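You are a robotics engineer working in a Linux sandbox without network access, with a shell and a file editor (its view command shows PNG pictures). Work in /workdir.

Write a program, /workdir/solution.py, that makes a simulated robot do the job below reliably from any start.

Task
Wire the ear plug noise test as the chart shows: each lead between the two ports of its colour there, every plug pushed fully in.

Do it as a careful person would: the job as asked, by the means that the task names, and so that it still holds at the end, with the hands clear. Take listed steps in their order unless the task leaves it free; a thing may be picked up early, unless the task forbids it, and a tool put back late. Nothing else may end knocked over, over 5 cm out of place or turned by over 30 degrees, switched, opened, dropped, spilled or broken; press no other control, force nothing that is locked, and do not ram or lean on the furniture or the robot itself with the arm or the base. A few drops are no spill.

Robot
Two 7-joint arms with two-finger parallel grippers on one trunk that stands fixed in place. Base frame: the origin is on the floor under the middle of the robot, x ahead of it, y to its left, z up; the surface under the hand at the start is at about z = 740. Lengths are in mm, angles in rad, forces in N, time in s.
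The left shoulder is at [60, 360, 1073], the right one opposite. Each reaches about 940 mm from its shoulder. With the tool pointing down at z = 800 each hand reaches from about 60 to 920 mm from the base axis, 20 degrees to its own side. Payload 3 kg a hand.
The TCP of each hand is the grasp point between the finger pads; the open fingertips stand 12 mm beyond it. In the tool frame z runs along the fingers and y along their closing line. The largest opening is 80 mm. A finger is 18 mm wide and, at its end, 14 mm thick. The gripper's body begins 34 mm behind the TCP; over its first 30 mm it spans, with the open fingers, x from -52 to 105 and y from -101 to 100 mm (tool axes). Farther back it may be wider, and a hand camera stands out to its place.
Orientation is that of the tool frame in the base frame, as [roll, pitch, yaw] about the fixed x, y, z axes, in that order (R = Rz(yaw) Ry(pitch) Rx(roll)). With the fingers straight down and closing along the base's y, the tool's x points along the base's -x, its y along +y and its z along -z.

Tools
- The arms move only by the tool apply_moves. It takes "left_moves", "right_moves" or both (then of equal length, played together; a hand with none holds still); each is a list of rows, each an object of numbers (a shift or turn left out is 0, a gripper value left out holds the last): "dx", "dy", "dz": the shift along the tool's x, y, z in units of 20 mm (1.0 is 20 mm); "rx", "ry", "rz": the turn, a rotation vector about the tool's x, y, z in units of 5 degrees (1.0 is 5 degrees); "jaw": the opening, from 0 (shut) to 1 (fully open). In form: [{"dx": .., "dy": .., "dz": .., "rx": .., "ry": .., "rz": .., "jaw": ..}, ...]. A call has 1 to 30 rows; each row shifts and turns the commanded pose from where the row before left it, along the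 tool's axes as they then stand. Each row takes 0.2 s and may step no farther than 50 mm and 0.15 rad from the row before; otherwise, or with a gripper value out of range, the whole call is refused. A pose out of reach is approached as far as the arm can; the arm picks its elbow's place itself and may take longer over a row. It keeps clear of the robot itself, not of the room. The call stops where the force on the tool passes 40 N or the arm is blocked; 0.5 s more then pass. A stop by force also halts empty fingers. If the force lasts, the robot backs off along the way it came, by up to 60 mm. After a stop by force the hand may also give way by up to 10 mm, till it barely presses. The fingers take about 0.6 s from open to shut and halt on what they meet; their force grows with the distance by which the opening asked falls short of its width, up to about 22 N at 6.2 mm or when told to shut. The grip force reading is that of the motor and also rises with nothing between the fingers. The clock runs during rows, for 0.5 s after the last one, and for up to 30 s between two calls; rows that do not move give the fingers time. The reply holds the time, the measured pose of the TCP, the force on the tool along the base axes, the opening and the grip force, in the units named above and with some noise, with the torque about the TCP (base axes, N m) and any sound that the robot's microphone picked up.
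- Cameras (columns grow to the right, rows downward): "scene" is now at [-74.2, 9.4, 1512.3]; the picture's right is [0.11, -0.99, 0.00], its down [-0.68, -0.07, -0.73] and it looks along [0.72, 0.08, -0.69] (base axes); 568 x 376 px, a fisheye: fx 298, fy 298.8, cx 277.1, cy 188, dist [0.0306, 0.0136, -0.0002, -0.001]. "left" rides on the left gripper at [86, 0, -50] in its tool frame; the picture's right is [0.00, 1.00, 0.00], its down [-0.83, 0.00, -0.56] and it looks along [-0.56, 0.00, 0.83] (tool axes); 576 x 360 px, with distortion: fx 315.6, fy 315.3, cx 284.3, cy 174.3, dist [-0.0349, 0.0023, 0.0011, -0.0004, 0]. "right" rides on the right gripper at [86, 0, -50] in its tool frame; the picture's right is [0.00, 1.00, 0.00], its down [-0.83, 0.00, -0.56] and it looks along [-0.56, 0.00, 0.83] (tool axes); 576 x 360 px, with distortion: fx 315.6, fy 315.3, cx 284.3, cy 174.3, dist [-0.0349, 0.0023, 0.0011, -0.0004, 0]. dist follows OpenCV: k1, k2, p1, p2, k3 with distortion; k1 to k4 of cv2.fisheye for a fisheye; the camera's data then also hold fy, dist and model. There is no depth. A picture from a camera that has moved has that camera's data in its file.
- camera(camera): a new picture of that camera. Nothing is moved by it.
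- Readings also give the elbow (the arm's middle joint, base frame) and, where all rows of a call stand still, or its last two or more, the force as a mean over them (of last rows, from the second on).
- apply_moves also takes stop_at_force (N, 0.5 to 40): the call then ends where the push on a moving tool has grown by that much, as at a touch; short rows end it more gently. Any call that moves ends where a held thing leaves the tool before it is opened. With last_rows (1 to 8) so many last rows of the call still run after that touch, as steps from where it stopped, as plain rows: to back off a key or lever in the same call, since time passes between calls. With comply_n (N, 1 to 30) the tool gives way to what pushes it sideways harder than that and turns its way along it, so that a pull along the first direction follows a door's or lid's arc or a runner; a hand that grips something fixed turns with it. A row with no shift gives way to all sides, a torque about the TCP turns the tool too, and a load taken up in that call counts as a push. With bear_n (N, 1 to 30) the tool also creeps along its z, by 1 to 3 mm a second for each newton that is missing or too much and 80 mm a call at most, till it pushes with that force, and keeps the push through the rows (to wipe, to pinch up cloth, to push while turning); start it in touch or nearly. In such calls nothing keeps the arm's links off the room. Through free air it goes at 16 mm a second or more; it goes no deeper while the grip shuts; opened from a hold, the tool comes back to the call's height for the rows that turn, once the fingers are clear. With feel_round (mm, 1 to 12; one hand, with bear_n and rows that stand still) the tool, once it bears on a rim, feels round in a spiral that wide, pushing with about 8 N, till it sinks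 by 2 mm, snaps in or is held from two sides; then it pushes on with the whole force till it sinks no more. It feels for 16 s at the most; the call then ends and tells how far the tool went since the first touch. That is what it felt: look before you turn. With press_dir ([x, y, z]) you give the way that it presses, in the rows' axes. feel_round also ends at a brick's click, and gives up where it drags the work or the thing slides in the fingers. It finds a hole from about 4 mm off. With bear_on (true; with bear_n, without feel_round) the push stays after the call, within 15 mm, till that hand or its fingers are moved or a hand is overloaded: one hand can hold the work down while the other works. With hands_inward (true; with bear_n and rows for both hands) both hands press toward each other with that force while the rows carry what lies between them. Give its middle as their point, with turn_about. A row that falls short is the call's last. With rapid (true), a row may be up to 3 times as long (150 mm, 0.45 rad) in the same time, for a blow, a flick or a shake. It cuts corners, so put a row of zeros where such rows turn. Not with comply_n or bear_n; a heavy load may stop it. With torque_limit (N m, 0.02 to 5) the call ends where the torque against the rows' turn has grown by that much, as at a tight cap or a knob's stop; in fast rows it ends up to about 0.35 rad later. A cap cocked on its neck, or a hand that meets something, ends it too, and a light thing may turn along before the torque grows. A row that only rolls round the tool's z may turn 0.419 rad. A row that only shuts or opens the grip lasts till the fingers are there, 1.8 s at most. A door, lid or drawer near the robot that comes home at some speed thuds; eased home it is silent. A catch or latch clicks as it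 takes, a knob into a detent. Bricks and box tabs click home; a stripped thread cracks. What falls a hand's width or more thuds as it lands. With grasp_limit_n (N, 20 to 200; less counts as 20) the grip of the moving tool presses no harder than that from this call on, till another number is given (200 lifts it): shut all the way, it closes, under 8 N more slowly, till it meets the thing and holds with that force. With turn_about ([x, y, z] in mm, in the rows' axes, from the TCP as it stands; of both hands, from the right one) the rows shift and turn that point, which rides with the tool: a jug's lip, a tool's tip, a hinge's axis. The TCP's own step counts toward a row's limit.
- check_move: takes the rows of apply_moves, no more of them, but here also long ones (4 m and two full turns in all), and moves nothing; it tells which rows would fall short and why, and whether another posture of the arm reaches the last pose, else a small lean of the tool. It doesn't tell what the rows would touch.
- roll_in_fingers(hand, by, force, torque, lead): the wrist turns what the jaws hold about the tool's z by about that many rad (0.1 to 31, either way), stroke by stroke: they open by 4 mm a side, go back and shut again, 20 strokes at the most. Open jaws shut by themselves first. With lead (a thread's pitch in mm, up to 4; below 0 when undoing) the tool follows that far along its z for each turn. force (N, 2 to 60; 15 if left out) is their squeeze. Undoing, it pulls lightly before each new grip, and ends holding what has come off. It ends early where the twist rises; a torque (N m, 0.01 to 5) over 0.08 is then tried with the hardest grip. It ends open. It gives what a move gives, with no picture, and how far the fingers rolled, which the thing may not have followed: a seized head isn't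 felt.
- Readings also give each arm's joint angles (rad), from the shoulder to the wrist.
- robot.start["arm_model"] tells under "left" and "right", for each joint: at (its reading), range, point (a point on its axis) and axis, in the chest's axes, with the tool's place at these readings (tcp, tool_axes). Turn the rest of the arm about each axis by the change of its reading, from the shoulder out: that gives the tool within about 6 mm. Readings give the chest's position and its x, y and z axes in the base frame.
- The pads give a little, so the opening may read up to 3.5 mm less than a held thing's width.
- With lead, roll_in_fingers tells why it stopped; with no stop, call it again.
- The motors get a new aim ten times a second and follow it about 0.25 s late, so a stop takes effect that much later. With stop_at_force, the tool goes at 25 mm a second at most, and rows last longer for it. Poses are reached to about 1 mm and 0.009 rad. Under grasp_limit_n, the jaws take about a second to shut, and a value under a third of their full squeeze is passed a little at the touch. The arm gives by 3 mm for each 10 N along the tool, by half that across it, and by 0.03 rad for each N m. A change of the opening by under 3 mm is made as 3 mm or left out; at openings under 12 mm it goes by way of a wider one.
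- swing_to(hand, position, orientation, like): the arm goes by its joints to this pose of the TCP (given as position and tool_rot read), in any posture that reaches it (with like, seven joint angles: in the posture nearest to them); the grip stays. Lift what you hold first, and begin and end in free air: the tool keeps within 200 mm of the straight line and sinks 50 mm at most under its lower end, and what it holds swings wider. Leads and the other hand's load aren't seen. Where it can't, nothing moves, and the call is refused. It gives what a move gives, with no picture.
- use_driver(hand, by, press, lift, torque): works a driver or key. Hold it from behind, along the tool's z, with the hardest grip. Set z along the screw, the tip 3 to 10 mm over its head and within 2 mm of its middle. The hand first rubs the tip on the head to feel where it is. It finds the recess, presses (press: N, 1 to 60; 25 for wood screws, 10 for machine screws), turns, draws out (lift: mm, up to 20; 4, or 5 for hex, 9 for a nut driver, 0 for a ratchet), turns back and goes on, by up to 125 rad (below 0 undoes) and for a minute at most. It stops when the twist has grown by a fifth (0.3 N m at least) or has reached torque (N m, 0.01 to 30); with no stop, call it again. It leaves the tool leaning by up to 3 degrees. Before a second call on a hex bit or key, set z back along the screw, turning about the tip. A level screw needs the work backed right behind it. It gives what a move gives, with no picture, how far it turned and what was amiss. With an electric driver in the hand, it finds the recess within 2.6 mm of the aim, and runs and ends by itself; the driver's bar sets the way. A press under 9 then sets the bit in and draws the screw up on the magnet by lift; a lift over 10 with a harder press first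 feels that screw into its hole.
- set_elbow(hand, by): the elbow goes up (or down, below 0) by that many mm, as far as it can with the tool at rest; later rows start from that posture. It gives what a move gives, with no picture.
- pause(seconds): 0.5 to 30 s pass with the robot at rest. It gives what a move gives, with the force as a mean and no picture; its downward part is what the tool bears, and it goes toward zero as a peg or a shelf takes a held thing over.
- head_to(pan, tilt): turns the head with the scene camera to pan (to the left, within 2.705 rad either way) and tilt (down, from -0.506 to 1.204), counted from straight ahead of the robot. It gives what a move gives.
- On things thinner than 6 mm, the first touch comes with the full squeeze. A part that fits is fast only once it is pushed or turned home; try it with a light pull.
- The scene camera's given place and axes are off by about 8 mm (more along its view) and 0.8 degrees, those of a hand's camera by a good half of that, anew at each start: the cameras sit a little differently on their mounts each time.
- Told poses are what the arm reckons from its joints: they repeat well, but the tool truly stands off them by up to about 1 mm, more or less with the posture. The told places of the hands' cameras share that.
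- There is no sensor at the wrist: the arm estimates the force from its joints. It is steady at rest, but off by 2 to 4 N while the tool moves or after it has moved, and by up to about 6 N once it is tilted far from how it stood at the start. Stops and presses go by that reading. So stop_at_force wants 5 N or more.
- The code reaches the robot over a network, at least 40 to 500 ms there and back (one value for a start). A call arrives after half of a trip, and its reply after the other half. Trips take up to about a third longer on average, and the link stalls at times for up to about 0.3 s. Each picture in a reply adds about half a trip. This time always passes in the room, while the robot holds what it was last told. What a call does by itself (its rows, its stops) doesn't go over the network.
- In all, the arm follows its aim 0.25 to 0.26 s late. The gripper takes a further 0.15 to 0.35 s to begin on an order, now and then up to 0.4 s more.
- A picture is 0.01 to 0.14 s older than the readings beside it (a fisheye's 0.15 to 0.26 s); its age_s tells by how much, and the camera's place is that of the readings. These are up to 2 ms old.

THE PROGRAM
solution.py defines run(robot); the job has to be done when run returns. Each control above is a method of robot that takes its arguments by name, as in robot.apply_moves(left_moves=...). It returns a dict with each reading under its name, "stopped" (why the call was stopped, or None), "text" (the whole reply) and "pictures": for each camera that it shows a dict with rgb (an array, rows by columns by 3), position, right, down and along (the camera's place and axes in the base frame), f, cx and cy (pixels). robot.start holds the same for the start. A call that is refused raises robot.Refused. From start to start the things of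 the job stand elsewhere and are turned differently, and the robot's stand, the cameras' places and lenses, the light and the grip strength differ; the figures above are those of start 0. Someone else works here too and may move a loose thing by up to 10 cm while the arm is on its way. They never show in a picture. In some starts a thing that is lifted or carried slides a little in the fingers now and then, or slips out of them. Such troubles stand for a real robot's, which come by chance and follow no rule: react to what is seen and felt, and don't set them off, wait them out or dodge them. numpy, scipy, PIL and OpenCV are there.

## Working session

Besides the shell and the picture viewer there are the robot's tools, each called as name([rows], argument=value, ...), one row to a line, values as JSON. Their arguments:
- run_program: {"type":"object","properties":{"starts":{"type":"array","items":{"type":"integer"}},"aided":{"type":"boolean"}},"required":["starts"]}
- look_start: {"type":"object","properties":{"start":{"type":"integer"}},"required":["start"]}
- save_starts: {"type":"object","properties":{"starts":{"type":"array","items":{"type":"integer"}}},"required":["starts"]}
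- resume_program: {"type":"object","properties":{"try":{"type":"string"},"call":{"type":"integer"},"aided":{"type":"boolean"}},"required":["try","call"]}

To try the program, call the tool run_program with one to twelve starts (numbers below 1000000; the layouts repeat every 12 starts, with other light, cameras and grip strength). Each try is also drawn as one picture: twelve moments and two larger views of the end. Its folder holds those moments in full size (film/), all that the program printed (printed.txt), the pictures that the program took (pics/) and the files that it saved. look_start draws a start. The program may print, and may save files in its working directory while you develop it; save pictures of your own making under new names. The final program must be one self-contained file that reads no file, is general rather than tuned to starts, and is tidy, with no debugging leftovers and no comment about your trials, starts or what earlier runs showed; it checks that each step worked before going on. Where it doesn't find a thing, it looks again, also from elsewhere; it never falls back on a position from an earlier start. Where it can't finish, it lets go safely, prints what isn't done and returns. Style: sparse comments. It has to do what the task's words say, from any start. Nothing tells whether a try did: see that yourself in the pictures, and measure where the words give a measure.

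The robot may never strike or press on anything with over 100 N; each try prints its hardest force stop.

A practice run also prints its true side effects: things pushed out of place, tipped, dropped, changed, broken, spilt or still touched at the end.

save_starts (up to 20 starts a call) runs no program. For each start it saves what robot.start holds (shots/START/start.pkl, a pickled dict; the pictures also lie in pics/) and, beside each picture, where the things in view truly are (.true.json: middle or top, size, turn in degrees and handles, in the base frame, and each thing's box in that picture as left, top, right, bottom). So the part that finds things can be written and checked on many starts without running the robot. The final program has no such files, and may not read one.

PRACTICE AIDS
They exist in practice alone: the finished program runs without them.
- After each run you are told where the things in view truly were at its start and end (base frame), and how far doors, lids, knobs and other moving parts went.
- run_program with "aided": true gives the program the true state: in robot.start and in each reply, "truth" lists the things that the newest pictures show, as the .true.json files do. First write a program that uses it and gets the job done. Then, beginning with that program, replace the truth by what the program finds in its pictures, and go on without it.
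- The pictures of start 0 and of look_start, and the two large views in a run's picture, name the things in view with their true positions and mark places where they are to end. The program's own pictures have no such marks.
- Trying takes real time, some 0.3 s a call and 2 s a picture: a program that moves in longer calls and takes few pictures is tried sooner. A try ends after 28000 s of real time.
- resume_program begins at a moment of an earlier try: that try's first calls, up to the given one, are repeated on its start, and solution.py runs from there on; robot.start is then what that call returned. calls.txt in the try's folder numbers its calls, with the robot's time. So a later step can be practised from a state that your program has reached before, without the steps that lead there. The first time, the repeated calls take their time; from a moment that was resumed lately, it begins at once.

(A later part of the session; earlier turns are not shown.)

```bash
cd /workdir && wc -l src/*.py && cat src/a_geom.py src/b_sock.py src/c_row.py
```

```text
  155 src/a_geom.py
   48 src/b_sock.py
   87 src/c_row.py
   73 src/d_bench.py
  160 src/e_map.py
   18 src/f_chart.py
  158 src/g_hand.py
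  137 src/h_plan.py
  434 src/i_job.py
 1270 total
"""Wire the ear plug noise test: four leads, eight plugs, as the chart shows."""
from collections import Counter, namedtuple
from contextlib import suppress
from itertools import product

import cv2
import numpy as np
from scipy import ndimage
from scipy.optimize import least_squares
from scipy.spatial.transform import Rotation

UP = np.array([0.0, 0.0, 1.0])
TABLE = 740.0
SOCKET_HEIGHT = 40.5
RING = 10.0
BODY = 30.0
RELIEF = 10.0
CABLE_RADIUS = 2.2
CABLE_LENGTH = 390.0

Kind = namedtuple("Kind", "radius pin")
JACK, MINI, POWER = Kind(7.5, 30.0), Kind(6.0, 14.0), Kind(6.0, 10.0)

# Name, width, depth, height and sockets (name, place to the left of the middle, plug), from left to right.
DEVICES = (
    ("speaker", 90, 100, 153, (("INPUT", 0, MINI),)),
    ("test ears", 130, 100, 94, (("LEFT", 30, JACK), ("RIGHT", -30, JACK))),
    ("level meter", 220, 108, 118, (("TONE", 78, MINI), ("LEFT", 26, JACK), ("RIGHT", -26, JACK), ("POWER", -78, POWER))),
    ("battery pack", 90, 110, 88, (("POWER", 0, POWER),)),
)

# Hue, hue tolerance (degrees) and full strength in log chroma.
PIGMENTS = {"red": (35, 18, 1.3), "yellow": (84, 11, 1.6), "green": (172, 28, 0.62), "blue": (243, 22, 1.1)}


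class Setback(Exception):
    """A step did not work; the job goes on from a new look."""


np.set_printoptions(precision=1, suppress=True, linewidth=200)  #DBG
def log(*a, quiet=False):  #DBG
    with open('log.txt', 'a') as f: print(*a, file=f)  #DBG
def heading(deg):
    a = np.radians(deg)
    return np.stack([np.cos(a), np.sin(a), np.zeros_like(a)], -1)


def bearing(v):
    return float(np.degrees(np.arctan2(v[1], v[0])))


def wrap(deg):
    return (deg + 180.0) % 360.0 - 180.0


def at_height(p, z):
    return np.array([p[0], p[1], z], float)


def tool(deg, tilt):
    """Tool axes with the fingers leaning by `tilt` toward the bearing `deg`, the camera trailing."""
    angles = np.stack(np.broadcast_arrays(deg, np.negative(tilt)), -1)
    return Rotation.from_euler("ZY", angles, degrees=True).as_matrix() @ np.diag([-1.0, 1.0, -1.0])


def chroma(rgb):
    """Colour without brightness, taking the lighter half of the picture as grey."""
    r, g, b = np.moveaxis(np.log(cv2.GaussianBlur(rgb, (0, 0), 0.7) + 4), -1, 0)
    c = np.dstack([0.866 * (r - g), (r + g) / 2 - b])
    return c - np.median(c[g >= np.median(g)], 0)


def stand_out(c, width):
    """Chroma less that of the surroundings, so that only narrow things keep theirs."""
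    coded = np.clip(c * 100 + 128, 0, 255).astype(np.uint8)
    return c - (np.dstack([cv2.medianBlur(coded[..., i].copy(), width) for i in (0, 1)]) - 127.5) / 100


def tint(c, colour):
    """How strongly the chroma `c` shows a colour: about 1 on it, 0.3 at its edge."""
    hue, tolerance, full = PIGMENTS[colour]
    off = np.abs(wrap(np.degrees(np.arctan2(c[..., 1], c[..., 0])) - hue))
    return (np.hypot(c[..., 0], c[..., 1]) / full * np.clip(3 - 2 * off / tolerance, 0, 1)).astype(np.float32)


class View:
    """A picture with its camera; `mount` is the shared correction of the camera's told place."""

    def __init__(self, pic, mount):
        self.pic, self.mount = pic, mount
        self.rgb = np.asarray(pic["rgb"], np.float32)
        self.log = np.log(cv2.GaussianBlur(self.rgb.mean(2), (0, 0), 0.6) + 8)
        self.chroma = chroma(self.rgb)
        self.told = np.array(pic["position"], float)
        self.told_axes = Rotation.from_matrix(np.column_stack([pic["right"], pic["down"], pic["along"]])).as_matrix()
        self.dist = np.array(pic["dist"], float)
        self.fisheye = pic["model"] == "fisheye"
        self.K = np.array([[pic["f"], 0, pic["cx"]], [0, pic["fy"], pic["cy"]], [0, 0, 1]], float)

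    @property
    def eye(self):
        return self.told + self.told_axes @ self.mount[:3]

    @property
    def axes(self):
        return self.told_axes @ Rotation.from_rotvec(self.mount[3:]).as_matrix()

    def project(self, points):
        q = (np.asarray(points, float) - self.eye) @ self.axes
        x, y, z, k = q[..., 0], q[..., 1], q[..., 2], self.dist
        if self.fisheye:
            r = np.maximum(np.hypot(x, y), 1e-9)
            t = np.arctan2(r, z)
            s = t * (1 + t**2 * (k[0] + t**2 * (k[1] + t**2 * (k[2] + t**2 * k[3])))) / r
            a, b = x * s, y * s
        else:
            z = np.maximum(z, 0.3 * np.hypot(x, y) + 1e-3)
            x, y = x / z, y / z
            r2 = np.minimum(x * x + y * y, 3.0)
            s = 1 + r2 * (k[0] + r2 * (k[1] + r2 * k[4]))
            a = x * s + 2 * k[2] * x * y + k[3] * (r2 + 2 * x * x)
            b = y * s + k[2] * (r2 + 2 * y * y) + 2 * k[3] * x * y
        return np.stack([self.K[0, 0] * a + self.K[0, 2], self.K[1, 1] * b + self.K[1, 2]], -1)

    def rays(self, pixels):
        undistort = cv2.fisheye.undistortPoints if self.fisheye else cv2.undistortPoints
        xy = undistort(np.asarray(pixels, float).reshape(-1, 1, 2), self.K, self.dist)[:, 0]
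        d = np.column_stack([xy, np.ones(len(xy))]) @ self.axes.T
        return d / np.linalg.norm(d, axis=1, keepdims=True)

    def on_plane(self, pixels, point, normal):
        d = self.rays(pixels)
        return self.eye + d * ((point - self.eye) @ normal / (d @ normal))[:, None]

    def shows(self, points, margin=4):
        """True where points fall in the picture, clear of the band that the fingers may cover."""
        u, v = np.moveaxis(self.project(points), -1, 0)
        h, w = self.log.shape
        return (u > margin) & (u < w - margin) & (v > margin) & (v < (h if self.fisheye else 0.77 * h) - margin)

    def sample(self, image, points):
        return lookup(image, self.project(points))


def lookup(image, pixels):
    flat = np.asarray(pixels, np.float32).reshape(-1, 2)
    padded = np.zeros((-(-len(flat) // 1024) * 1024, 2), np.float32)
    padded[:len(flat)] = flat
    out = cv2.remap(image, padded.reshape(-1, 1024, 2), None, cv2.INTER_LINEAR, borderMode=cv2.BORDER_REPLICATE)
    return out.reshape((-1,) + image.shape[2:])[:len(flat)].reshape(pixels.shape[:-1] + image.shape[2:])


def lattice(origin, ex, xs, ey, ys):
    return origin + np.asarray(xs)[None, :, None] * ex + np.asarray(ys)[:, None, None] * ey


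def ring_score(view, centres, deg):
    """How much each point looks like the middle of a socket on an upright face (about 1 at best)."""
    mid = view.project(centres)
    side, up = view.project(centres + heading(deg + 90)) - mid, view.project(centres + UP) - mid
    total = 0
    for t in np.arange(20) * np.pi / 10:
        spoke = side * np.cos(t) + up * np.sin(t)
        core, small, wide, gap, rim = (lookup(view.log, mid + r * spoke) for r in (0.5, 2.6, 3.9, 7.4, RING))
        total = total + 1.2 * np.tanh((rim - gap) / 0.1) + 0.8 * np.tanh((np.maximum(small, wide) - np.maximum(gap, core)) / 0.1)
    return total / 40


def ring_centre(view, centre, deg):
    """The pixel about which the socket near `centre` is most nearly round, and how round that is."""
    t = np.arange(60) * np.pi / 30
    spokes = np.cos(t)[:, None] * heading(deg + 90) + np.sin(t)[:, None] * UP
    radii = np.arange(1.0, 12.6, 0.25)
    for _ in range(8):
        points = centre + spokes[:, None] * radii[:, None]
        polar = view.sample(view.log, points)
        polar = polar - ndimage.gaussian_filter1d(polar, 6, axis=1, mode="nearest")
        profile = np.median(polar, 0)
        slope = np.gradient(profile, radii)
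        likeness = polar @ profile / (np.linalg.norm(polar, axis=1) * np.linalg.norm(profile) + 1e-9)
        shift = -(polar @ slope) / (np.maximum(polar @ profile / (profile @ profile + 1e-9), 0.5) * (slope @ slope) + 1e-9)
        weight = np.clip(likeness - 0.3, 0.01, 1) * view.shows(points[:, -1], 0)
        design = np.column_stack([np.cos(t), np.sin(t), np.ones(len(t))])
        fit = np.zeros(3)
        for _ in range(3):
            w = weight / np.sqrt(1 + ((shift - design @ fit) / 0.4) ** 2)
            fit = np.linalg.lstsq(design * w[:, None], shift * w, rcond=None)[0]
        centre = centre + np.clip(fit[0], -1, 1) * heading(deg + 90) + np.clip(fit[1], -1, 1) * UP
    return view.project(centre), float(np.percentile(likeness, 45))


def find_rings(view, origin, deg, across, deep, z):
    """Pixels of the sockets in a picture, searched for at height z round `origin`."""
    points = lattice(at_height(origin, z), heading(deg + 90), np.arange(-across, across, 0.9),
                     heading(deg), np.arange(-deep, deep, 1.5))
    seen = view.shows(points, 14) & ((points - view.eye) @ heading(deg) > 60)
    if not seen.any():
        return []
    score = np.zeros(seen.shape)
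    score[seen] = ring_score(view, points[seen], deg)
    peaks = (score == ndimage.maximum_filter(score, 25)) & (score > 0.4)
    return [ring_centre(view, p, deg) + (s,) for p, s in zip(points[peaks], score[peaks])]



def peaks(image, spacing, least):
    """Rows and columns of the local maxima, strongest first."""
    rows, cols = np.nonzero((image == ndimage.maximum_filter(image, spacing)) & (image > least))
    order = np.argsort(-image[rows, cols])
    return rows[order], cols[order]


def rough_layout(view):
    """Middle of the leads and the bearing across them, away from the robot, from a head picture."""
    points = lattice(UP * (TABLE + 6), heading(0), np.arange(150, 1100, 2.0), heading(90), np.arange(-900, 900, 2.0))
    c = cv2.GaussianBlur(view.sample(view.chroma, points), (0, 0), 2.0)
    narrow, pairs = stand_out(c, 21), []
    for colour in PIGMENTS:
        strength = np.minimum(tint(narrow, colour), tint(c, colour)) * view.shows(points)
        rows, cols = peaks(strength, 15, 0.12)
        spots = list(zip(points[rows[:4], cols[:4]], strength[rows[:4], cols[:4]]))
        ends = [(min(sa, sb), a, b) for i, (a, sa) in enumerate(spots) for b, sb in spots[:i]
                if 250 < np.linalg.norm(a - b) < 520]
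        if ends:
            pairs.append(max(ends, key=lambda e: e[0])[1:])
    if len(pairs) < 2:
        return None
    pairs = np.array(pairs)
    middles, spans = pairs.mean(1), pairs[:, 0] - pairs[:, 1]
    spans /= np.linalg.norm(spans, axis=1, keepdims=True)
    alike = (np.abs(spans @ spans.T) > 0.8) & (np.linalg.norm(middles[:, None] - middles, axis=2) < 230)
    group = alike[alike.sum(1).argmax()]
    if group.sum() < 2:
        return None
    middle, across = middles[group].mean(0), np.linalg.svd(spans[group, :2])[2][1]
    return at_height(middle, TABLE), bearing(across * np.sign(across @ middle[:2]))


def gather(sightings):
    """Groups (view, pixel) sightings by socket; gives each group with its place."""
    groups = []
    for view, pixel in sightings:
        place = view.on_plane(pixel, UP * (TABLE + SOCKET_HEIGHT), UP)[0]
        gaps = [np.linalg.norm(np.mean(g[1], 0) - place) for g in groups]
        if not gaps or min(gaps) > 25:
            groups.append(([], []))
            gaps.append(0)
        seen, places = groups[int(np.argmin(gaps))]
        seen.append((view, pixel))
        places.append(place)
    return [(seen, np.mean(places, 0)) for seen, places in groups if len(seen) > 1]


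def adjust(groups, mount=None):
    """Places of the sockets that best explain the sightings; refines the camera's `mount` too, if given."""
    free = 0 if mount is None else 6

    def errors(x):
        if free:
            mount[:] = x[:6]
        places = x[free:].reshape(-1, 3)
        pixels = [view.project(place) - pixel for (seen, _), place in zip(groups, places) for view, pixel in seen]
        priors = [(places[:, 2] - TABLE - SOCKET_HEIGHT) / 1.5, x[:free] / np.repeat([12, 0.02], 3)[:free]]
        return np.concatenate(pixels + priors)

    start = np.concatenate(([mount] if free else []) + [place for _, place in groups])
    best = least_squares(errors, start, loss="soft_l1", f_scale=0.6, x_scale="jac").x
    errors(best)
    return best[free:].reshape(-1, 3)


def face_bearing(views, middle, width, guess):
    """The bearing into a device's face at which its print agrees best between the views."""
    views = [v for v in views if v.shows(middle, 20)]
    xs, zs = np.arange(4 - width / 2, width / 2 - 4, 0.6), np.arange(-35, 30, 0.6)

    def agreement(deg):
        points = lattice(middle, heading(deg + 90), xs, UP, zs)
        prints = []
        for view in views:
            patch = view.sample(view.log, points)
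            patch = cv2.GaussianBlur(patch, (0, 0), 1.0) - cv2.GaussianBlur(patch, (0, 0), 3.5)
            patch = np.tanh(patch / 0.06) * view.shows(points)
            prints.append(patch.ravel() / (np.linalg.norm(patch) + 1e-9))
        return np.sum(np.sum(prints, 0) ** 2)

    for step in (3.0, 0.5):
        tries = guess + step * np.arange(-7, 8)
        guess = tries[np.argmax([agreement(deg) for deg in tries])]
    return guess
```

```bash
cd /workdir && cat src/d_bench.py src/e_map.py src/f_chart.py
```

```text
class Socket:
    def __init__(self, device, name, offset, kind):
        self.device, self.offset, self.kind = device, offset, kind
        self.name = f"{device.name} {name}"
        self.colour, self.filled, self.home = None, False, False
        self.proud = 0.0

    @property
    def place(self):
        return self.device.face + self.offset * heading(self.device.deg + 90)

    def out(self, mm):
        return self.place - mm * heading(self.device.deg)


class Device:
    def __init__(self, name, width, depth, height, sockets):
        self.name, self.width, self.depth, self.height = name, width, depth, height
        self.sockets = [Socket(self, *s) for s in sockets]
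        self.face, self.deg = None, None


class Block(namedtuple("Block", "front deg width depth low high")):
    """An upright box, given by the middle of its front and the bearing into it."""

    def distance(self, points):
        """How far points are from the box, or from the column beneath it; negative inside."""
        q = points - self.front
        side = np.abs(q @ heading(self.deg + 90)) - self.width / 2
        deep = np.abs(q @ heading(self.deg) - self.depth / 2) - self.depth / 2
        return np.maximum(np.maximum(side, deep), points[..., 2] - self.high)

    def corners(self):
        return np.array([at_height(self.front + s * self.width / 2 * heading(self.deg + 90) + d * heading(self.deg), z)
                         for s in (-1, 1) for d in (0, self.depth) for z in (self.low, self.high)])


class Bench:
    """The row of devices; `middle` lies on the line of their faces and `deg` is the bearing into them."""

    def __init__(self, middle, deg):
        self.middle, self.deg = middle, deg
        self.devices = [Device(*d) for d in DEVICES]
        self.sockets = [s for d in self.devices for s in d.sockets]

    def point(self, left, out, z):
        return at_height(self.middle + left * heading(self.deg + 90) - out * heading(self.deg), z)

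    def left(self, points):
        return (points - self.middle) @ heading(self.deg + 90)

    def out(self, points):
        return (self.middle - points) @ heading(self.deg)

    def align(self, places):
        """Lays the row's line through these places of sockets."""
        self.deg -= np.degrees(np.arctan(np.polyfit(self.left(places), -self.out(places), 1)[0]))
        along = self.left(places)
        self.middle = self.point((along.min() + along.max()) / 2, self.out(places).mean(), TABLE)

    def blocks(self):
        found = [Block(d.face, d.deg, d.width, d.depth, TABLE, TABLE + d.height) for d in self.devices if d.face is not None]
        chart, reach = Block(self.point(0, -95, TABLE), self.deg, 700, 100, TABLE, TABLE + 400), BODY + RELIEF
        return found + [chart] + [Block(s.out(reach), s.device.deg, 17, reach, s.place[2] - 8.5, s.place[2] + 8.5)
                                  for s in self.sockets if s.filled]

    def distance(self, points):
        return np.min([block.distance(points) for block in self.blocks()], 0)

    def pair(self, colour):
        return [s for s in self.sockets if s.colour == colour]


Plug = namedtuple("Plug", "colour middle deg score cable")


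def outline_score(view, colour, middles, degs, radius):
    """How well level plug bodies at these poses fit the edge of their colour in a picture (1 at best)."""
    axis = heading(degs)[:, None]
    sight = (middles - view.eye)[:, None]
    side = np.cross(axis, sight)
    side /= np.linalg.norm(side, axis=2, keepdims=True)
    rim = np.cross(side, axis)
    rim *= -np.sign(np.sum(rim * sight, 2, keepdims=True) * np.sum(axis * sight, 2, keepdims=True) + 1e-9)
    run, arc = np.linspace(-0.9, 0.9, 8), np.radians(np.linspace(25, 155, 6))
    on_axis = np.concatenate([run, run, np.ones(6), -np.ones(6)])[:, None]
    on_side = np.concatenate([np.ones(8), -np.ones(8), np.cos(arc), np.cos(arc)])[:, None]
    on_rim = np.concatenate([np.zeros(16), np.sin(arc), -np.sin(arc)])[:, None]
    outward = np.where(np.abs(on_axis) == 1, on_axis * axis, on_side * side)
    edge = middles[:, None] + on_axis * BODY / 2 * axis + radius * (on_side * side + on_rim * rim)
    steps = np.array([0.5, 1.2, 2.2, 3.4])
    points = edge[:, :, None] + outward[:, :, None] * np.concatenate([-steps, steps])[:, None]
    cover = np.clip(tint(view.sample(view.chroma, points), colour) / 0.6, 0, 1)
    return (cover[..., :4] - cover[..., 4:]).mean((1, 2))


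def fit_plug(view, colour, start, radius):
    """Middle, bearing of the pin and score of the plug that lies near `start`."""
    middle, deg = at_height(start, TABLE + radius), 0.0
    for shift, turns in ((3.0, np.arange(0, 180, 15)), (1.5, 5 * np.arange(-2, 3)), (0.5, 2 * np.arange(-2, 3)),
                         (0.2, 0.7 * np.arange(-2, 3))):
        dx, dy, turn = (g.ravel() for g in np.meshgrid(np.arange(-2, 3), np.arange(-2, 3), turns))
        middles = middle + shift * np.column_stack([dx, dy, 0 * dx])
        scores = outline_score(view, colour, middles, deg + turn, radius)
        middle, deg = middles[scores.argmax()], deg + turn[scores.argmax()]

    def tail(d):
        """Evidence of the dark relief and of the cable on the side that `d` points to."""
        cable = lattice(middle, heading(d + 90), np.arange(-7, 7.1), heading(d), np.arange(28, 40, 2.0))
        relief = lattice(middle, heading(d + 90), np.arange(-2.5, 2.6), heading(d), np.arange(18, 23.0))
        return tint(view.sample(view.chroma, cable), colour).max(1).mean() - 0.6 * view.sample(view.log, relief).mean()

    return middle, wrap(deg + 180 * (tail(deg) > tail(deg + 180))), scores.max()


def fit_seated(view, socket):
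    """How far a plug stands out of a socket beyond its seat, and the score of that fit."""
    deg = socket.device.deg
    proud, side = (g.ravel() for g in np.meshgrid(np.arange(-14, socket.kind.pin, 0.5), np.arange(-5, 5.1, 0.5)))
    middles = socket.out(BODY / 2) - np.outer(proud, heading(deg)) + np.outer(side, heading(deg + 90))
    scores = outline_score(view, socket.colour, middles, np.full(len(middles), deg), socket.kind.radius)
    return proud[scores.argmax()], scores.max()


def fit_held(view, colour, centre, deg, radius):
    """Middle of the rear face of a plug that is seen from behind near `centre`, and the score of that fit."""
    arc, steps = np.radians(np.arange(-40, 221, 10)), np.array([0.25, 0.6, 1.1])
    spokes = np.outer(np.cos(arc), heading(deg + 90)) + np.outer(np.sin(arc), UP)
    rim = spokes[:, None] * (radius + np.concatenate([-steps, steps]))[:, None]
    grid = np.array(list(product(range(-4, 5), repeat=3))) @ np.array([2 * heading(deg), 0.6 * heading(deg + 90), UP])
    for scale in (1.0, 0.3, 0.1):
        centres = centre + scale * grid
        cover = np.clip(tint(view.sample(view.chroma, centres[:, None, None] + rim), colour) / 0.6, 0, 1)
        scores = (cover[..., :3] - cover[..., 3:]).mean((1, 2))
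        centre = centres[scores.argmax()]
    return centre, scores.max()


class TableMap:
    """The leads as they lie before the devices, at 1 mm a cell, each cell from its nearest picture."""

    def __init__(self, views, bench):
        self.views, self.bench = views, bench
        self.corner = np.array([-520.0, -40.0])
        self.points = lattice(bench.point(*self.corner, TABLE + 3), heading(bench.deg + 90), np.arange(1040),
                              -heading(bench.deg), np.arange(400))
        nearest = np.full(self.points.shape[:2], np.inf)
        self.source = np.full(nearest.shape, -1)
        c = np.zeros(nearest.shape + (2,), np.float32)
        for i, view in enumerate(views):
            distance = np.linalg.norm(self.points - view.eye, axis=2)
            take = view.shows(self.points) & ~self.hidden(view) & (distance < nearest)
            nearest[take], self.source[take] = distance[take], i
            c[take] = view.sample(view.chroma, self.points[take])
        narrow = stand_out(c, 51)
        self.tints = {k: np.minimum(tint(narrow, k), tint(c, k)) for k in PIGMENTS}
        self.plugs = [p for colour in PIGMENTS for p in self.find_plugs(colour)]
        self.gaps = {k: self.gap_to(self.cells_of(k)) for k in PIGMENTS}

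    def cell(self, points):
        return np.stack([self.bench.left(points), self.bench.out(points)], -1) - self.corner

    def at(self, image, points):
        return lookup(image, self.cell(points))

    def draw(self, mask, points):
        cv2.fillConvexPoly(mask, cv2.convexHull(np.round(self.cell(points)).astype(np.int32)), 1)

    def hidden(self, view):
        mask = np.zeros(self.points.shape[:2], np.uint8)
        for block in self.bench.blocks():
            rays = block.corners() - view.eye
            self.draw(mask, view.eye + rays * ((TABLE - view.eye[2]) / np.minimum(rays[:, 2], -20))[:, None])
        return cv2.dilate(mask, np.ones((5, 5), np.uint8)) > 0

    def footprint(self, plugs):
        mask = np.zeros(self.points.shape[:2], np.uint8)
        for plug in plugs:
            kind = self.bench.pair(plug.colour)[0].kind
            for back, front, half in ((-BODY / 2, BODY / 2, kind.radius), (-BODY / 2 - RELIEF, BODY / 2 + kind.pin, 3.5)):
                self.draw(mask, lattice(plug.middle, heading(plug.deg), [back, front],
                                        heading(plug.deg + 90), [-half, half]).reshape(-1, 3))
        return mask > 0

    def cells_of(self, colour):
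        labels, _ = ndimage.label(self.tints[colour] > 0.24, np.ones((3, 3)))
        large = np.bincount(labels.ravel()) > 25
        return (large[labels] & (labels > 0)) | self.footprint([p for p in self.plugs if p.colour == colour])

    @staticmethod
    def gap_to(mask):
        return np.minimum(cv2.distanceTransform((~mask).astype(np.uint8), cv2.DIST_L2, 5), 500)

    def gap(self, but=None):
        """Distance of each cell from the nearest lead, leaving out the one of colour `but`."""
        return np.min([g for colour, g in self.gaps.items() if colour != but], 0)

    def lead(self, colour):
        """Points of a loose lead, 1 mm apart."""
        cables = [np.vstack([p.middle, p.cable]) for p in self.plugs if p.colour == colour]
        return np.vstack([c[:-1] + f * np.diff(c, axis=0) for c in cables for f in (0, 0.25, 0.5, 0.75)])

    def lies_on(self, top, colour):
        points = self.lead(colour)
        return (self.at(self.tints[top], points) > np.maximum(self.at(self.tints[colour], points), 0.25)).sum() >= 3

    def find_plugs(self, colour):
        pair = self.bench.pair(colour)
        rows, cols = peaks(cv2.GaussianBlur(np.clip(self.tints[colour] / 0.6, 0, 1), (0, 0), 4.5), 21, 0.42)
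        found = []
        for r, k in zip(rows[:7], cols[:7]):
            if self.source[r, k] >= 0:
                found.append(fit_plug(self.views[self.source[r, k]], colour, self.points[r, k], pair[0].kind.radius))
        plugs = []
        for middle, deg, score in sorted(found, key=lambda f: -f[2]):
            if score > 0.42 and all(np.linalg.norm(middle - p.middle) > 11 for p in plugs):
                plugs.append(Plug(colour, middle, deg, score, self.trace(colour, middle, deg)))
        return plugs[:sum(not s.filled for s in pair)]

    def trace(self, colour, middle, deg):
        """Points of the cable, 4 mm apart, from the end of a plug's relief on."""
        image = cv2.GaussianBlur(np.minimum(self.tints[colour], 0.8), (0, 0), 1.0)
        deg, turns, ahead = deg + 180, np.arange(-30, 31, 2.0), np.arange(3.0, 16.0, 2.0)
        path, blind = [at_height(middle + (BODY / 2 + RELIEF) * heading(deg), TABLE + CABLE_RADIUS)], 0
        while len(path) < 75 and blind < 6:
            support = self.at(image, path[-1] + heading(deg + turns)[:, None] * ahead[:, None]).mean(1)
            best = np.argmax(support - 0.002 * np.abs(turns))
            deg += turns[best]
            path.append(path[-1] + 4 * heading(deg))
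            blind = 0 if self.at(image, path[-1]) > 0.15 else blind + 1
        return np.array(path[:len(path) - blind])


def read_chart(view, bench):
    """The colours of the chart's ports from left to right, or None if they aren't all seen."""
    points = lattice(bench.point(0, -130, TABLE), heading(bench.deg + 90), np.arange(400, -400, -1.0), UP, np.arange(170, 420.0))
    c = view.sample(view.chroma, points)
    narrow, seen = stand_out(c, 41), view.shows(points)
    strength = {k: cv2.GaussianBlur(np.minimum(tint(narrow, k), tint(c, k)) * seen, (0, 0), 2.5) for k in PIGMENTS}
    dots = []
    for colour, image in strength.items():
        rows, cols = peaks(image, 21, 0.15)
        dots += [(k, r, colour) for r, k in zip(rows[:2], cols[:2])]
    if len(dots) < len(bench.sockets):
        return None
    cols, rows, colours = zip(*sorted(dots))
    in_line = np.abs(np.polyval(np.polyfit(cols, rows, 1), cols) - rows).max() < 6
    fitting = len({(colour, s.kind) for colour, s in zip(colours, bench.sockets)}) == len(PIGMENTS)
    return colours if in_line and fitting else None
```

```bash
cd /workdir && cat src/g_hand.py src/h_plan.py
```

```text
Pose = namedtuple("Pose", "place deg tilt")

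SHOULDER = np.array([60.0, 360.0, 1073.0])
WRIST_RANGE = (-195.0, 88.0)


def wrist_turn(deg):
    """The same bearing, counted so that the wrist never turns through its stop."""
    return wrap(deg - np.mean(WRIST_RANGE)) + np.mean(WRIST_RANGE)


def within_reach(places, degs, tilts):
    wrists = places - 215 * tool(degs, tilts)[..., 2]
    degs = wrist_turn(degs)
    return (degs > WRIST_RANGE[0]) & (degs < WRIST_RANGE[1]) & (np.linalg.norm(wrists - SHOULDER, axis=-1) < 790)


def shifted(pose, by):
    return pose._replace(place=pose.place + by)


def fingertip_drop(tilt):
    return 12 * np.cos(np.radians(tilt)) + 9 * np.abs(np.sin(np.radians(tilt)))


def hand_outline(opening):
    """Points on the gripper, its side box, its camera and the wrist, in tool axes."""
    def spread(sections, ys):
        return [(x, y, z) for x, z in sections for y in ys]

    half = opening / 2
    ring = np.radians(np.arange(0, 360, 20))
    return np.array(spread([(-20, -34), (20, -34), (-30, -70), (30, -70), (-30, -100)], np.linspace(-101, 101, 25))
                    + spread([(-52, -41), (-36, -41), (-52, -63), (-52, -85)], np.linspace(-20, 20, 5))
                    + spread([(93, -48), (105, -67), (72, -62), (87, -82), (55, -90)], (-15, 0, 15))
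                    + spread([(-9, 12), (9, 12), (-10, -3), (10, -3)], (-half - 15, -half, half, half + 15))
                    + spread([(-11, -18), (11, -18)], (-half - 26, -half - 13, -half, half, half + 13, half + 26))
                    + [(45 * np.cos(a), 45 * np.sin(a), z) for a in ring for z in (-112, -140, -170)])


def clearance(bench, places, degs, tilts, opening):
    """The gap between the hand at each of these poses and the devices with their plugs."""
    points = np.asarray(places)[..., None, :] + hand_outline(opening) @ np.swapaxes(tool(degs, tilts), -1, -2)
    return bench.distance(points).min(-1)


class Hand:
    def __init__(self, robot, side):
        self.robot, self.side, self.reply = robot, side, robot.start
        self.aim = self.place, self.axes
        self.pose = Pose(self.place, bearing(np.cross(self.axes[:, 1], UP)), 0.0)

    def read(self, name):
        return np.array(self.reply[f"{self.side}_{name}"], float)

    @property
    def place(self):
        return self.read("position")

    @property
    def axes(self):
        return Rotation.from_euler("xyz", self.read("tool_rot")).as_matrix()

    @property
    def opening(self):
        return float(self.read("opening"))

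    def rows(self, poses, step, turn=0.14):
        (place, axes), last, rows = self.aim, self.pose._replace(place=self.aim[0]), []
        for pose in poses:
            sweep = wrist_turn(pose.deg) - wrist_turn(last.deg)
            parts = int(np.ceil(max(np.linalg.norm(pose.place - last.place) / step,
                                    np.radians(np.hypot(sweep, pose.tilt - last.tilt)) / turn, 1)))
            for f in np.arange(1, parts + 1) / parts:
                shift = last.place + f * (pose.place - last.place) - place
                goal = tool(last.deg + f * sweep, last.tilt + f * (pose.tilt - last.tilt))
                spin = Rotation.from_matrix(axes.T @ goal).as_rotvec()
                pieces = int(np.linalg.norm(spin) / (turn + 0.005)) + 1
                for _ in range(pieces):
                    numbers = np.concatenate([axes.T @ shift / 20, np.degrees(spin) / 5]) / pieces
                    rows.append(dict(zip(("dx", "dy", "dz", "rx", "ry", "rz"), numbers.tolist())))
                    place, axes = place + shift / pieces, axes @ Rotation.from_rotvec(spin / pieces).as_matrix()
            last = pose
        return rows

    def play(self, rows, **options):
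        for i in range(0, len(rows), 30):
            self.reply = self.robot.apply_moves(**{f"{self.side}_moves": rows[i:i + 30]}, **options)
            log('   play', len(rows), options, self.place, 'F', self.read('contact_force'), 'op', self.opening, 'q', self.read('joint angles'), self.reply.get('heard', ''), str(self.reply['stopped'] or '').replace('the force on the tool changed by as much as was asked','TOUCH')[:260], quiet=True)  #DBG
            if self.reply["stopped"]:
                return False
        return True

    def can_reach(self, pose):
        rows = self.rows([pose], 150, 0.4)
        return "fall short" not in self.robot.check_move(**{f"{self.side}_moves": rows})["text"]

    def go(self, *poses, opening=None, step=45):
        """Moves through free air; raises Setback if the hand doesn't get there."""
        for _ in range(3):
            rows = self.rows(poses, step)
            if opening is not None:
                rows[0]["jaw"] = opening / 80
            arrived = self.play(rows)
            self.pose, poses = poses[-1], poses[-1:]
            self.aim = self.pose.place, tool(self.pose.deg, self.pose.tilt)
            turned_off = Rotation.from_matrix(self.axes.T @ self.aim[1]).magnitude()
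            if arrived and np.linalg.norm(self.place - self.pose.place) < 2.2 and turned_off < 0.02:
                return
            self.aim = self.place, self.axes
            if not arrived:
                break
        self.give_up()

    def give_up(self):
        deg = bearing(np.cross(self.axes[:, 1], UP))
        self.aim = self.place, self.axes
        self.pose = Pose(self.place, deg, np.degrees(np.arctan2(self.axes[:, 2] @ heading(deg), -self.axes[2, 2])))
        raise Setback("the hand did not get to where it was sent")

    def swing(self, pose):
        """Goes to a pose by the joints, so as to end with the elbow up; tells whether the arm could."""
        azimuth, axes = bearing(pose.place - SHOULDER), tool(pose.deg, pose.tilt)
        like = [-np.radians(azimuth), 0.1, 0.0, 2.0, 0.0, 1.3, np.radians(wrist_turn(pose.deg) - azimuth)]
        try:
            self.reply = self.robot.swing_to(hand=self.side, position=pose.place.tolist(), like=like,
                                             orientation=Rotation.from_matrix(axes).as_euler("xyz").tolist())
        except self.robot.Refused as e:
            log('   swing refused', e)  #DBG
            return False
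        log('   swing', self.place - pose.place, np.degrees(Rotation.from_matrix(self.axes.T @ axes).as_rotvec()), 'q', self.read('joint angles'), self.reply['stopped'] or '')  #DBG
        if self.reply["stopped"]:
            self.give_up()
        self.aim, self.pose = (pose.place, axes), pose
        return True

    def settle(self, pose):
        """Goes to a pose and takes out what the arm's own tracking leaves over."""
        self.go(pose, step=20)
        for _ in range(3):
            if np.linalg.norm(self.place - pose.place) > 0.5:
                self.aim = self.place, self.aim[1]
                self.go(pose)

    def feel(self, by, force, step=2.0, ease=0.0):
        """Moves straight, creeping over the last `ease` mm, until the push has grown by `force`; tells whether it did."""
        start, shares = self.aim[0], 1 - np.linspace(ease, 0, int(ease / 0.7) + 1) / np.linalg.norm(by)
        free = self.play(self.rows([self.pose._replace(place=start + f * by) for f in shares], step), stop_at_force=force)
        done = 1.0 if free else (self.place - start) @ by / (by @ by)
        self.aim = start + done * by, self.aim[1]
        self.pose = self.pose._replace(place=self.aim[0])
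        return not free

    def grip(self, opening):
        self.play([{"jaw": opening / 80}])
        return self.opening


GRIP_TILT = 31.0
GRIP_BACK = 27.0
TAIL = BODY + RELIEF - GRIP_BACK

Pinch = namedtuple("Pinch", "pose opening overhang forward cost lay", defaults=[None])


def grip_opening(kind):
    return 2 * kind.radius + 7


def patch(places, degs, ahead, half):
    """Points that cover a rectangle on the table round each place; `ahead` is its range along the bearing."""
    xs, ys = np.meshgrid(np.linspace(*ahead, int((ahead[1] - ahead[0]) / 5) + 2), np.linspace(-half, half, int(half / 2.5) + 2))
    return (np.asarray(places)[..., None, :] + xs.reshape(-1, 1) * heading(degs)[..., None, :]
            + ys.reshape(-1, 1) * heading(np.add(degs, 90))[..., None, :])


def under_fingers(places, degs, ahead, opening):
    side = heading(np.add(degs, 90)) * (opening / 2 + 7)
    return np.concatenate([patch(places + side, degs, ahead, 7), patch(places - side, degs, ahead, 7)], -2)


def plan_grip(table, plug):
    """The pose in which the fingers take a plug ready for its socket, or None if something is in the way."""
    kind = table.bench.pair(plug.colour)[0].kind
    opening = grip_opening(kind)
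    place = at_height(plug.middle - (GRIP_BACK - BODY / 2) * heading(plug.deg), TABLE + fingertip_drop(GRIP_TILT))
    pose = Pose(place, plug.deg, GRIP_TILT)
    other_plugs = table.gap_to(table.footprint([p for p in table.plugs if p is not plug]))
    over = patch(place, plug.deg, (-TAIL, GRIP_BACK + kind.pin), 0)
    flanks = [patch(place + s * (kind.radius + 3) * heading(plug.deg + 90), plug.deg, (0, GRIP_BACK - 3), 0) for s in (-1, 1)]
    clear = (within_reach(*pose) and clearance(table.bench, *pose, opening) > 4
             and table.at(table.gap(plug.colour), patch(place, plug.deg, (-6, 9), opening / 2 + 14)).min() > 0.5
             and max(table.at(table.gap(plug.colour), flank).min() for flank in flanks) > 1.5
             and table.at(table.gap(), under_fingers(place, plug.deg, (-6, 9), opening + 3)).min() > 0
             and table.at(other_plugs, patch(place, plug.deg, (-12, 16), opening / 2 + 16)).min() > 0.5
             and table.at(other_plugs, patch(place, plug.deg, (-122, -90), 15)).min() > 2
             and all(table.at(table.tints[k], over).max() < 0.45 for k in PIGMENTS if k != plug.colour))
    return pose if clear else None


def plan_pinch(table, plug, forward, avoid):
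    """The best way to take a plug's cable; a skewed pinch keeps the wide gripper off the devices."""
    index = np.arange(3, min(len(plug.cable) - 2, 62))
    if not len(index):
        return None
    toward = plug.cable[index - 2] - plug.cable[index + 2]
    toward = np.degrees(np.arctan2(toward[:, 1], toward[:, 0]))
    any_gap, other_gap = table.gap(), table.gap(plug.colour)
    plug_gap = table.gap_to(table.footprint(table.plugs))
    shunned = sum(1.5 * (np.linalg.norm(plug.cable[index, :2] - spot[:2], axis=1) < 14) for spot in avoid)
    best = None
    for skew, tilt in product((0, 25, -25, 45, -45, 58, -58, 69, -69), (8, 16, 24)):
        opening = min(2 * (9 * np.sin(np.radians(abs(skew))) + 7.5) / np.cos(np.radians(skew)), 80)
        places = plug.cable[index] + UP * (fingertip_drop(tilt) - CABLE_RADIUS)
        degs = toward + skew + (0 if forward else 180)
        room = clearance(table.bench, places, degs, tilt, opening)
        landing = table.at(any_gap, under_fingers(places, degs, (-8, 8), opening)).min(1)
        between = patch(places, degs, (-9, 9), opening / 2 + 14)
        free = np.minimum(table.at(other_gap, between), table.at(plug_gap, between)).min(1)
        cost = (index / 9 + (skew / 55) ** 2 + tilt / 100 + shunned
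                + np.clip(1 - room / 12, 0, 1) + np.clip(1 - landing / 4, 0, 1) + np.clip(1 - free / 5, 0, 1))
        cost[(room < 2.5) | (landing < 0.7) | (free < 1) | ~within_reach(places, degs, tilt)] = np.inf
        i = cost.argmin()
        if np.isfinite(cost[i]) and (best is None or cost[i] < best.cost):
            best = Pinch(Pose(places[i], degs[i], tilt), opening, 4.0 * index[i], forward, cost[i])
    return best


def anchor(bench, colour):
    """Where the cable leaves the end that is plugged in, if one is."""
    return next((s.out(BODY + RELIEF + 25) for s in bench.pair(colour) if s.filled), None)


def far_end(table, plug):
    """Where the other end of a plug's lead lies, and how much lead there is up to it."""
    fixed = anchor(table.bench, plug.colour)
    mates = [p for p in table.plugs if p.colour == plug.colour and p is not plug]
    if fixed is not None:
        return fixed, CABLE_LENGTH + TAIL - 25
    if mates:
        return mates[0].middle, CABLE_LENGTH + TAIL + 25
    return plug.cable[-1], 4.0 * len(plug.cable) + TAIL


def plan_lay(table, plug, overhang, forward, limits):
    """The pose for letting go of a lead, held `overhang` behind its plug, so that the plug lies free; and its cost.

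    A springy cable bows outward between its ends, so each spot has one bearing at which the plug stays."""
    bench, kind = table.bench, table.bench.pair(plug.colour)[0].kind
    (low, high), (root, length) = limits, far_end(table, plug)
    spots = lattice(bench.point(0, 0, TABLE + fingertip_drop(GRIP_TILT)), heading(bench.deg + 90), np.arange(low[0], high[0], 6),
                    -heading(bench.deg), np.arange(56, high[1], 4)).reshape(-1, 3)
    span = np.linalg.norm((spots - root)[:, :2], axis=1)
    along = np.degrees(np.arctan2(spots[:, 1] - root[1], spots[:, 0] - root[0]))
    side, bow = np.sign(wrap(bench.deg - along)), 2 * np.sqrt(np.clip(1 - span / length, 0, 1))
    degs = along + side * np.degrees(bow)
    bulge = bench.out((spots + root) / 2 + (0.28 * length * bow)[:, None] * heading(along - 90 * side))
    ends, tips = spots - (TAIL + overhang) * heading(degs), spots + (GRIP_BACK + kind.pin) * heading(degs)
    turns = degs + (0 if forward else 180)
    margin = np.min([np.minimum(bench.left(p) - low[0], high[1] - bench.out(p)) for p in (ends, tips)], 0)
    keep = within_reach(spots, degs, GRIP_TILT) & within_reach(ends, turns, 0) & (bench.distance(tips) > 16)
    keep &= (margin > 0) & (span < length + (100 if anchor(bench, plug.colour) is None else -25))

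    others = table.gap(plug.colour)
    plugs = table.gap_to(table.footprint([p for p in table.plugs if p is not plug]))

    def crowding(image, ahead, half, wanted):
        return np.clip(1 - table.at(image, patch(spots[keep], degs[keep], ahead, half)).min(1) / wanted, 0, 1)

    cost = (np.linalg.norm(spots - plug.middle, axis=1) / 200 + 1.5 * np.clip(1 - margin / 35, 0, 1)
            + np.clip(bulge - high[1] - 15, 0, None) / 40 + np.clip(span - length, 0, None) / 50)
    cost[~keep] = np.inf
    cost[keep] += (4 * crowding(others, (-6, 9), kind.radius + 18, 12) + 2 * crowding(others, (9, GRIP_BACK), 5, 8)
                   + 0.3 * crowding(others, (GRIP_BACK, GRIP_BACK + kind.pin), 0, 8)
                   + 3 * crowding(plugs, (-TAIL - overhang - 50, GRIP_BACK + kind.pin), 0, 30)
                   + 2 * crowding(plugs, (-122, -90), 0, 35))
    best = np.argsort(cost)[:2000]
    room = np.minimum(*(clearance(bench, spots[best], degs[best] + off, GRIP_TILT, 22) for off in (-15, 15)))
    cost = cost[best] + 3 * np.clip(1 - room / 15, 0, 2)
    cost[clearance(bench, ends[best], turns[best], 8, 16) < 10] = np.inf
    i = best[cost.argmin()]
    return Pose(at_height(ends[i], TABLE + 19), turns[i], 8.0), cost.min()


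def plan_fetch(table, plug, avoid, limits):
    """The best pinch of a plug's cable together with the place to lay it, or None."""
    options = []
    for forward in (True, False):
        pinch = plan_pinch(table, plug, forward, avoid)
        if pinch is not None:
            lay, cost = plan_lay(table, plug, pinch.overhang, forward, limits)
            options.append(pinch._replace(lay=lay, cost=pinch.cost + cost))
    return min((o for o in options if np.isfinite(o.cost)), key=lambda o: o.cost, default=None)
```

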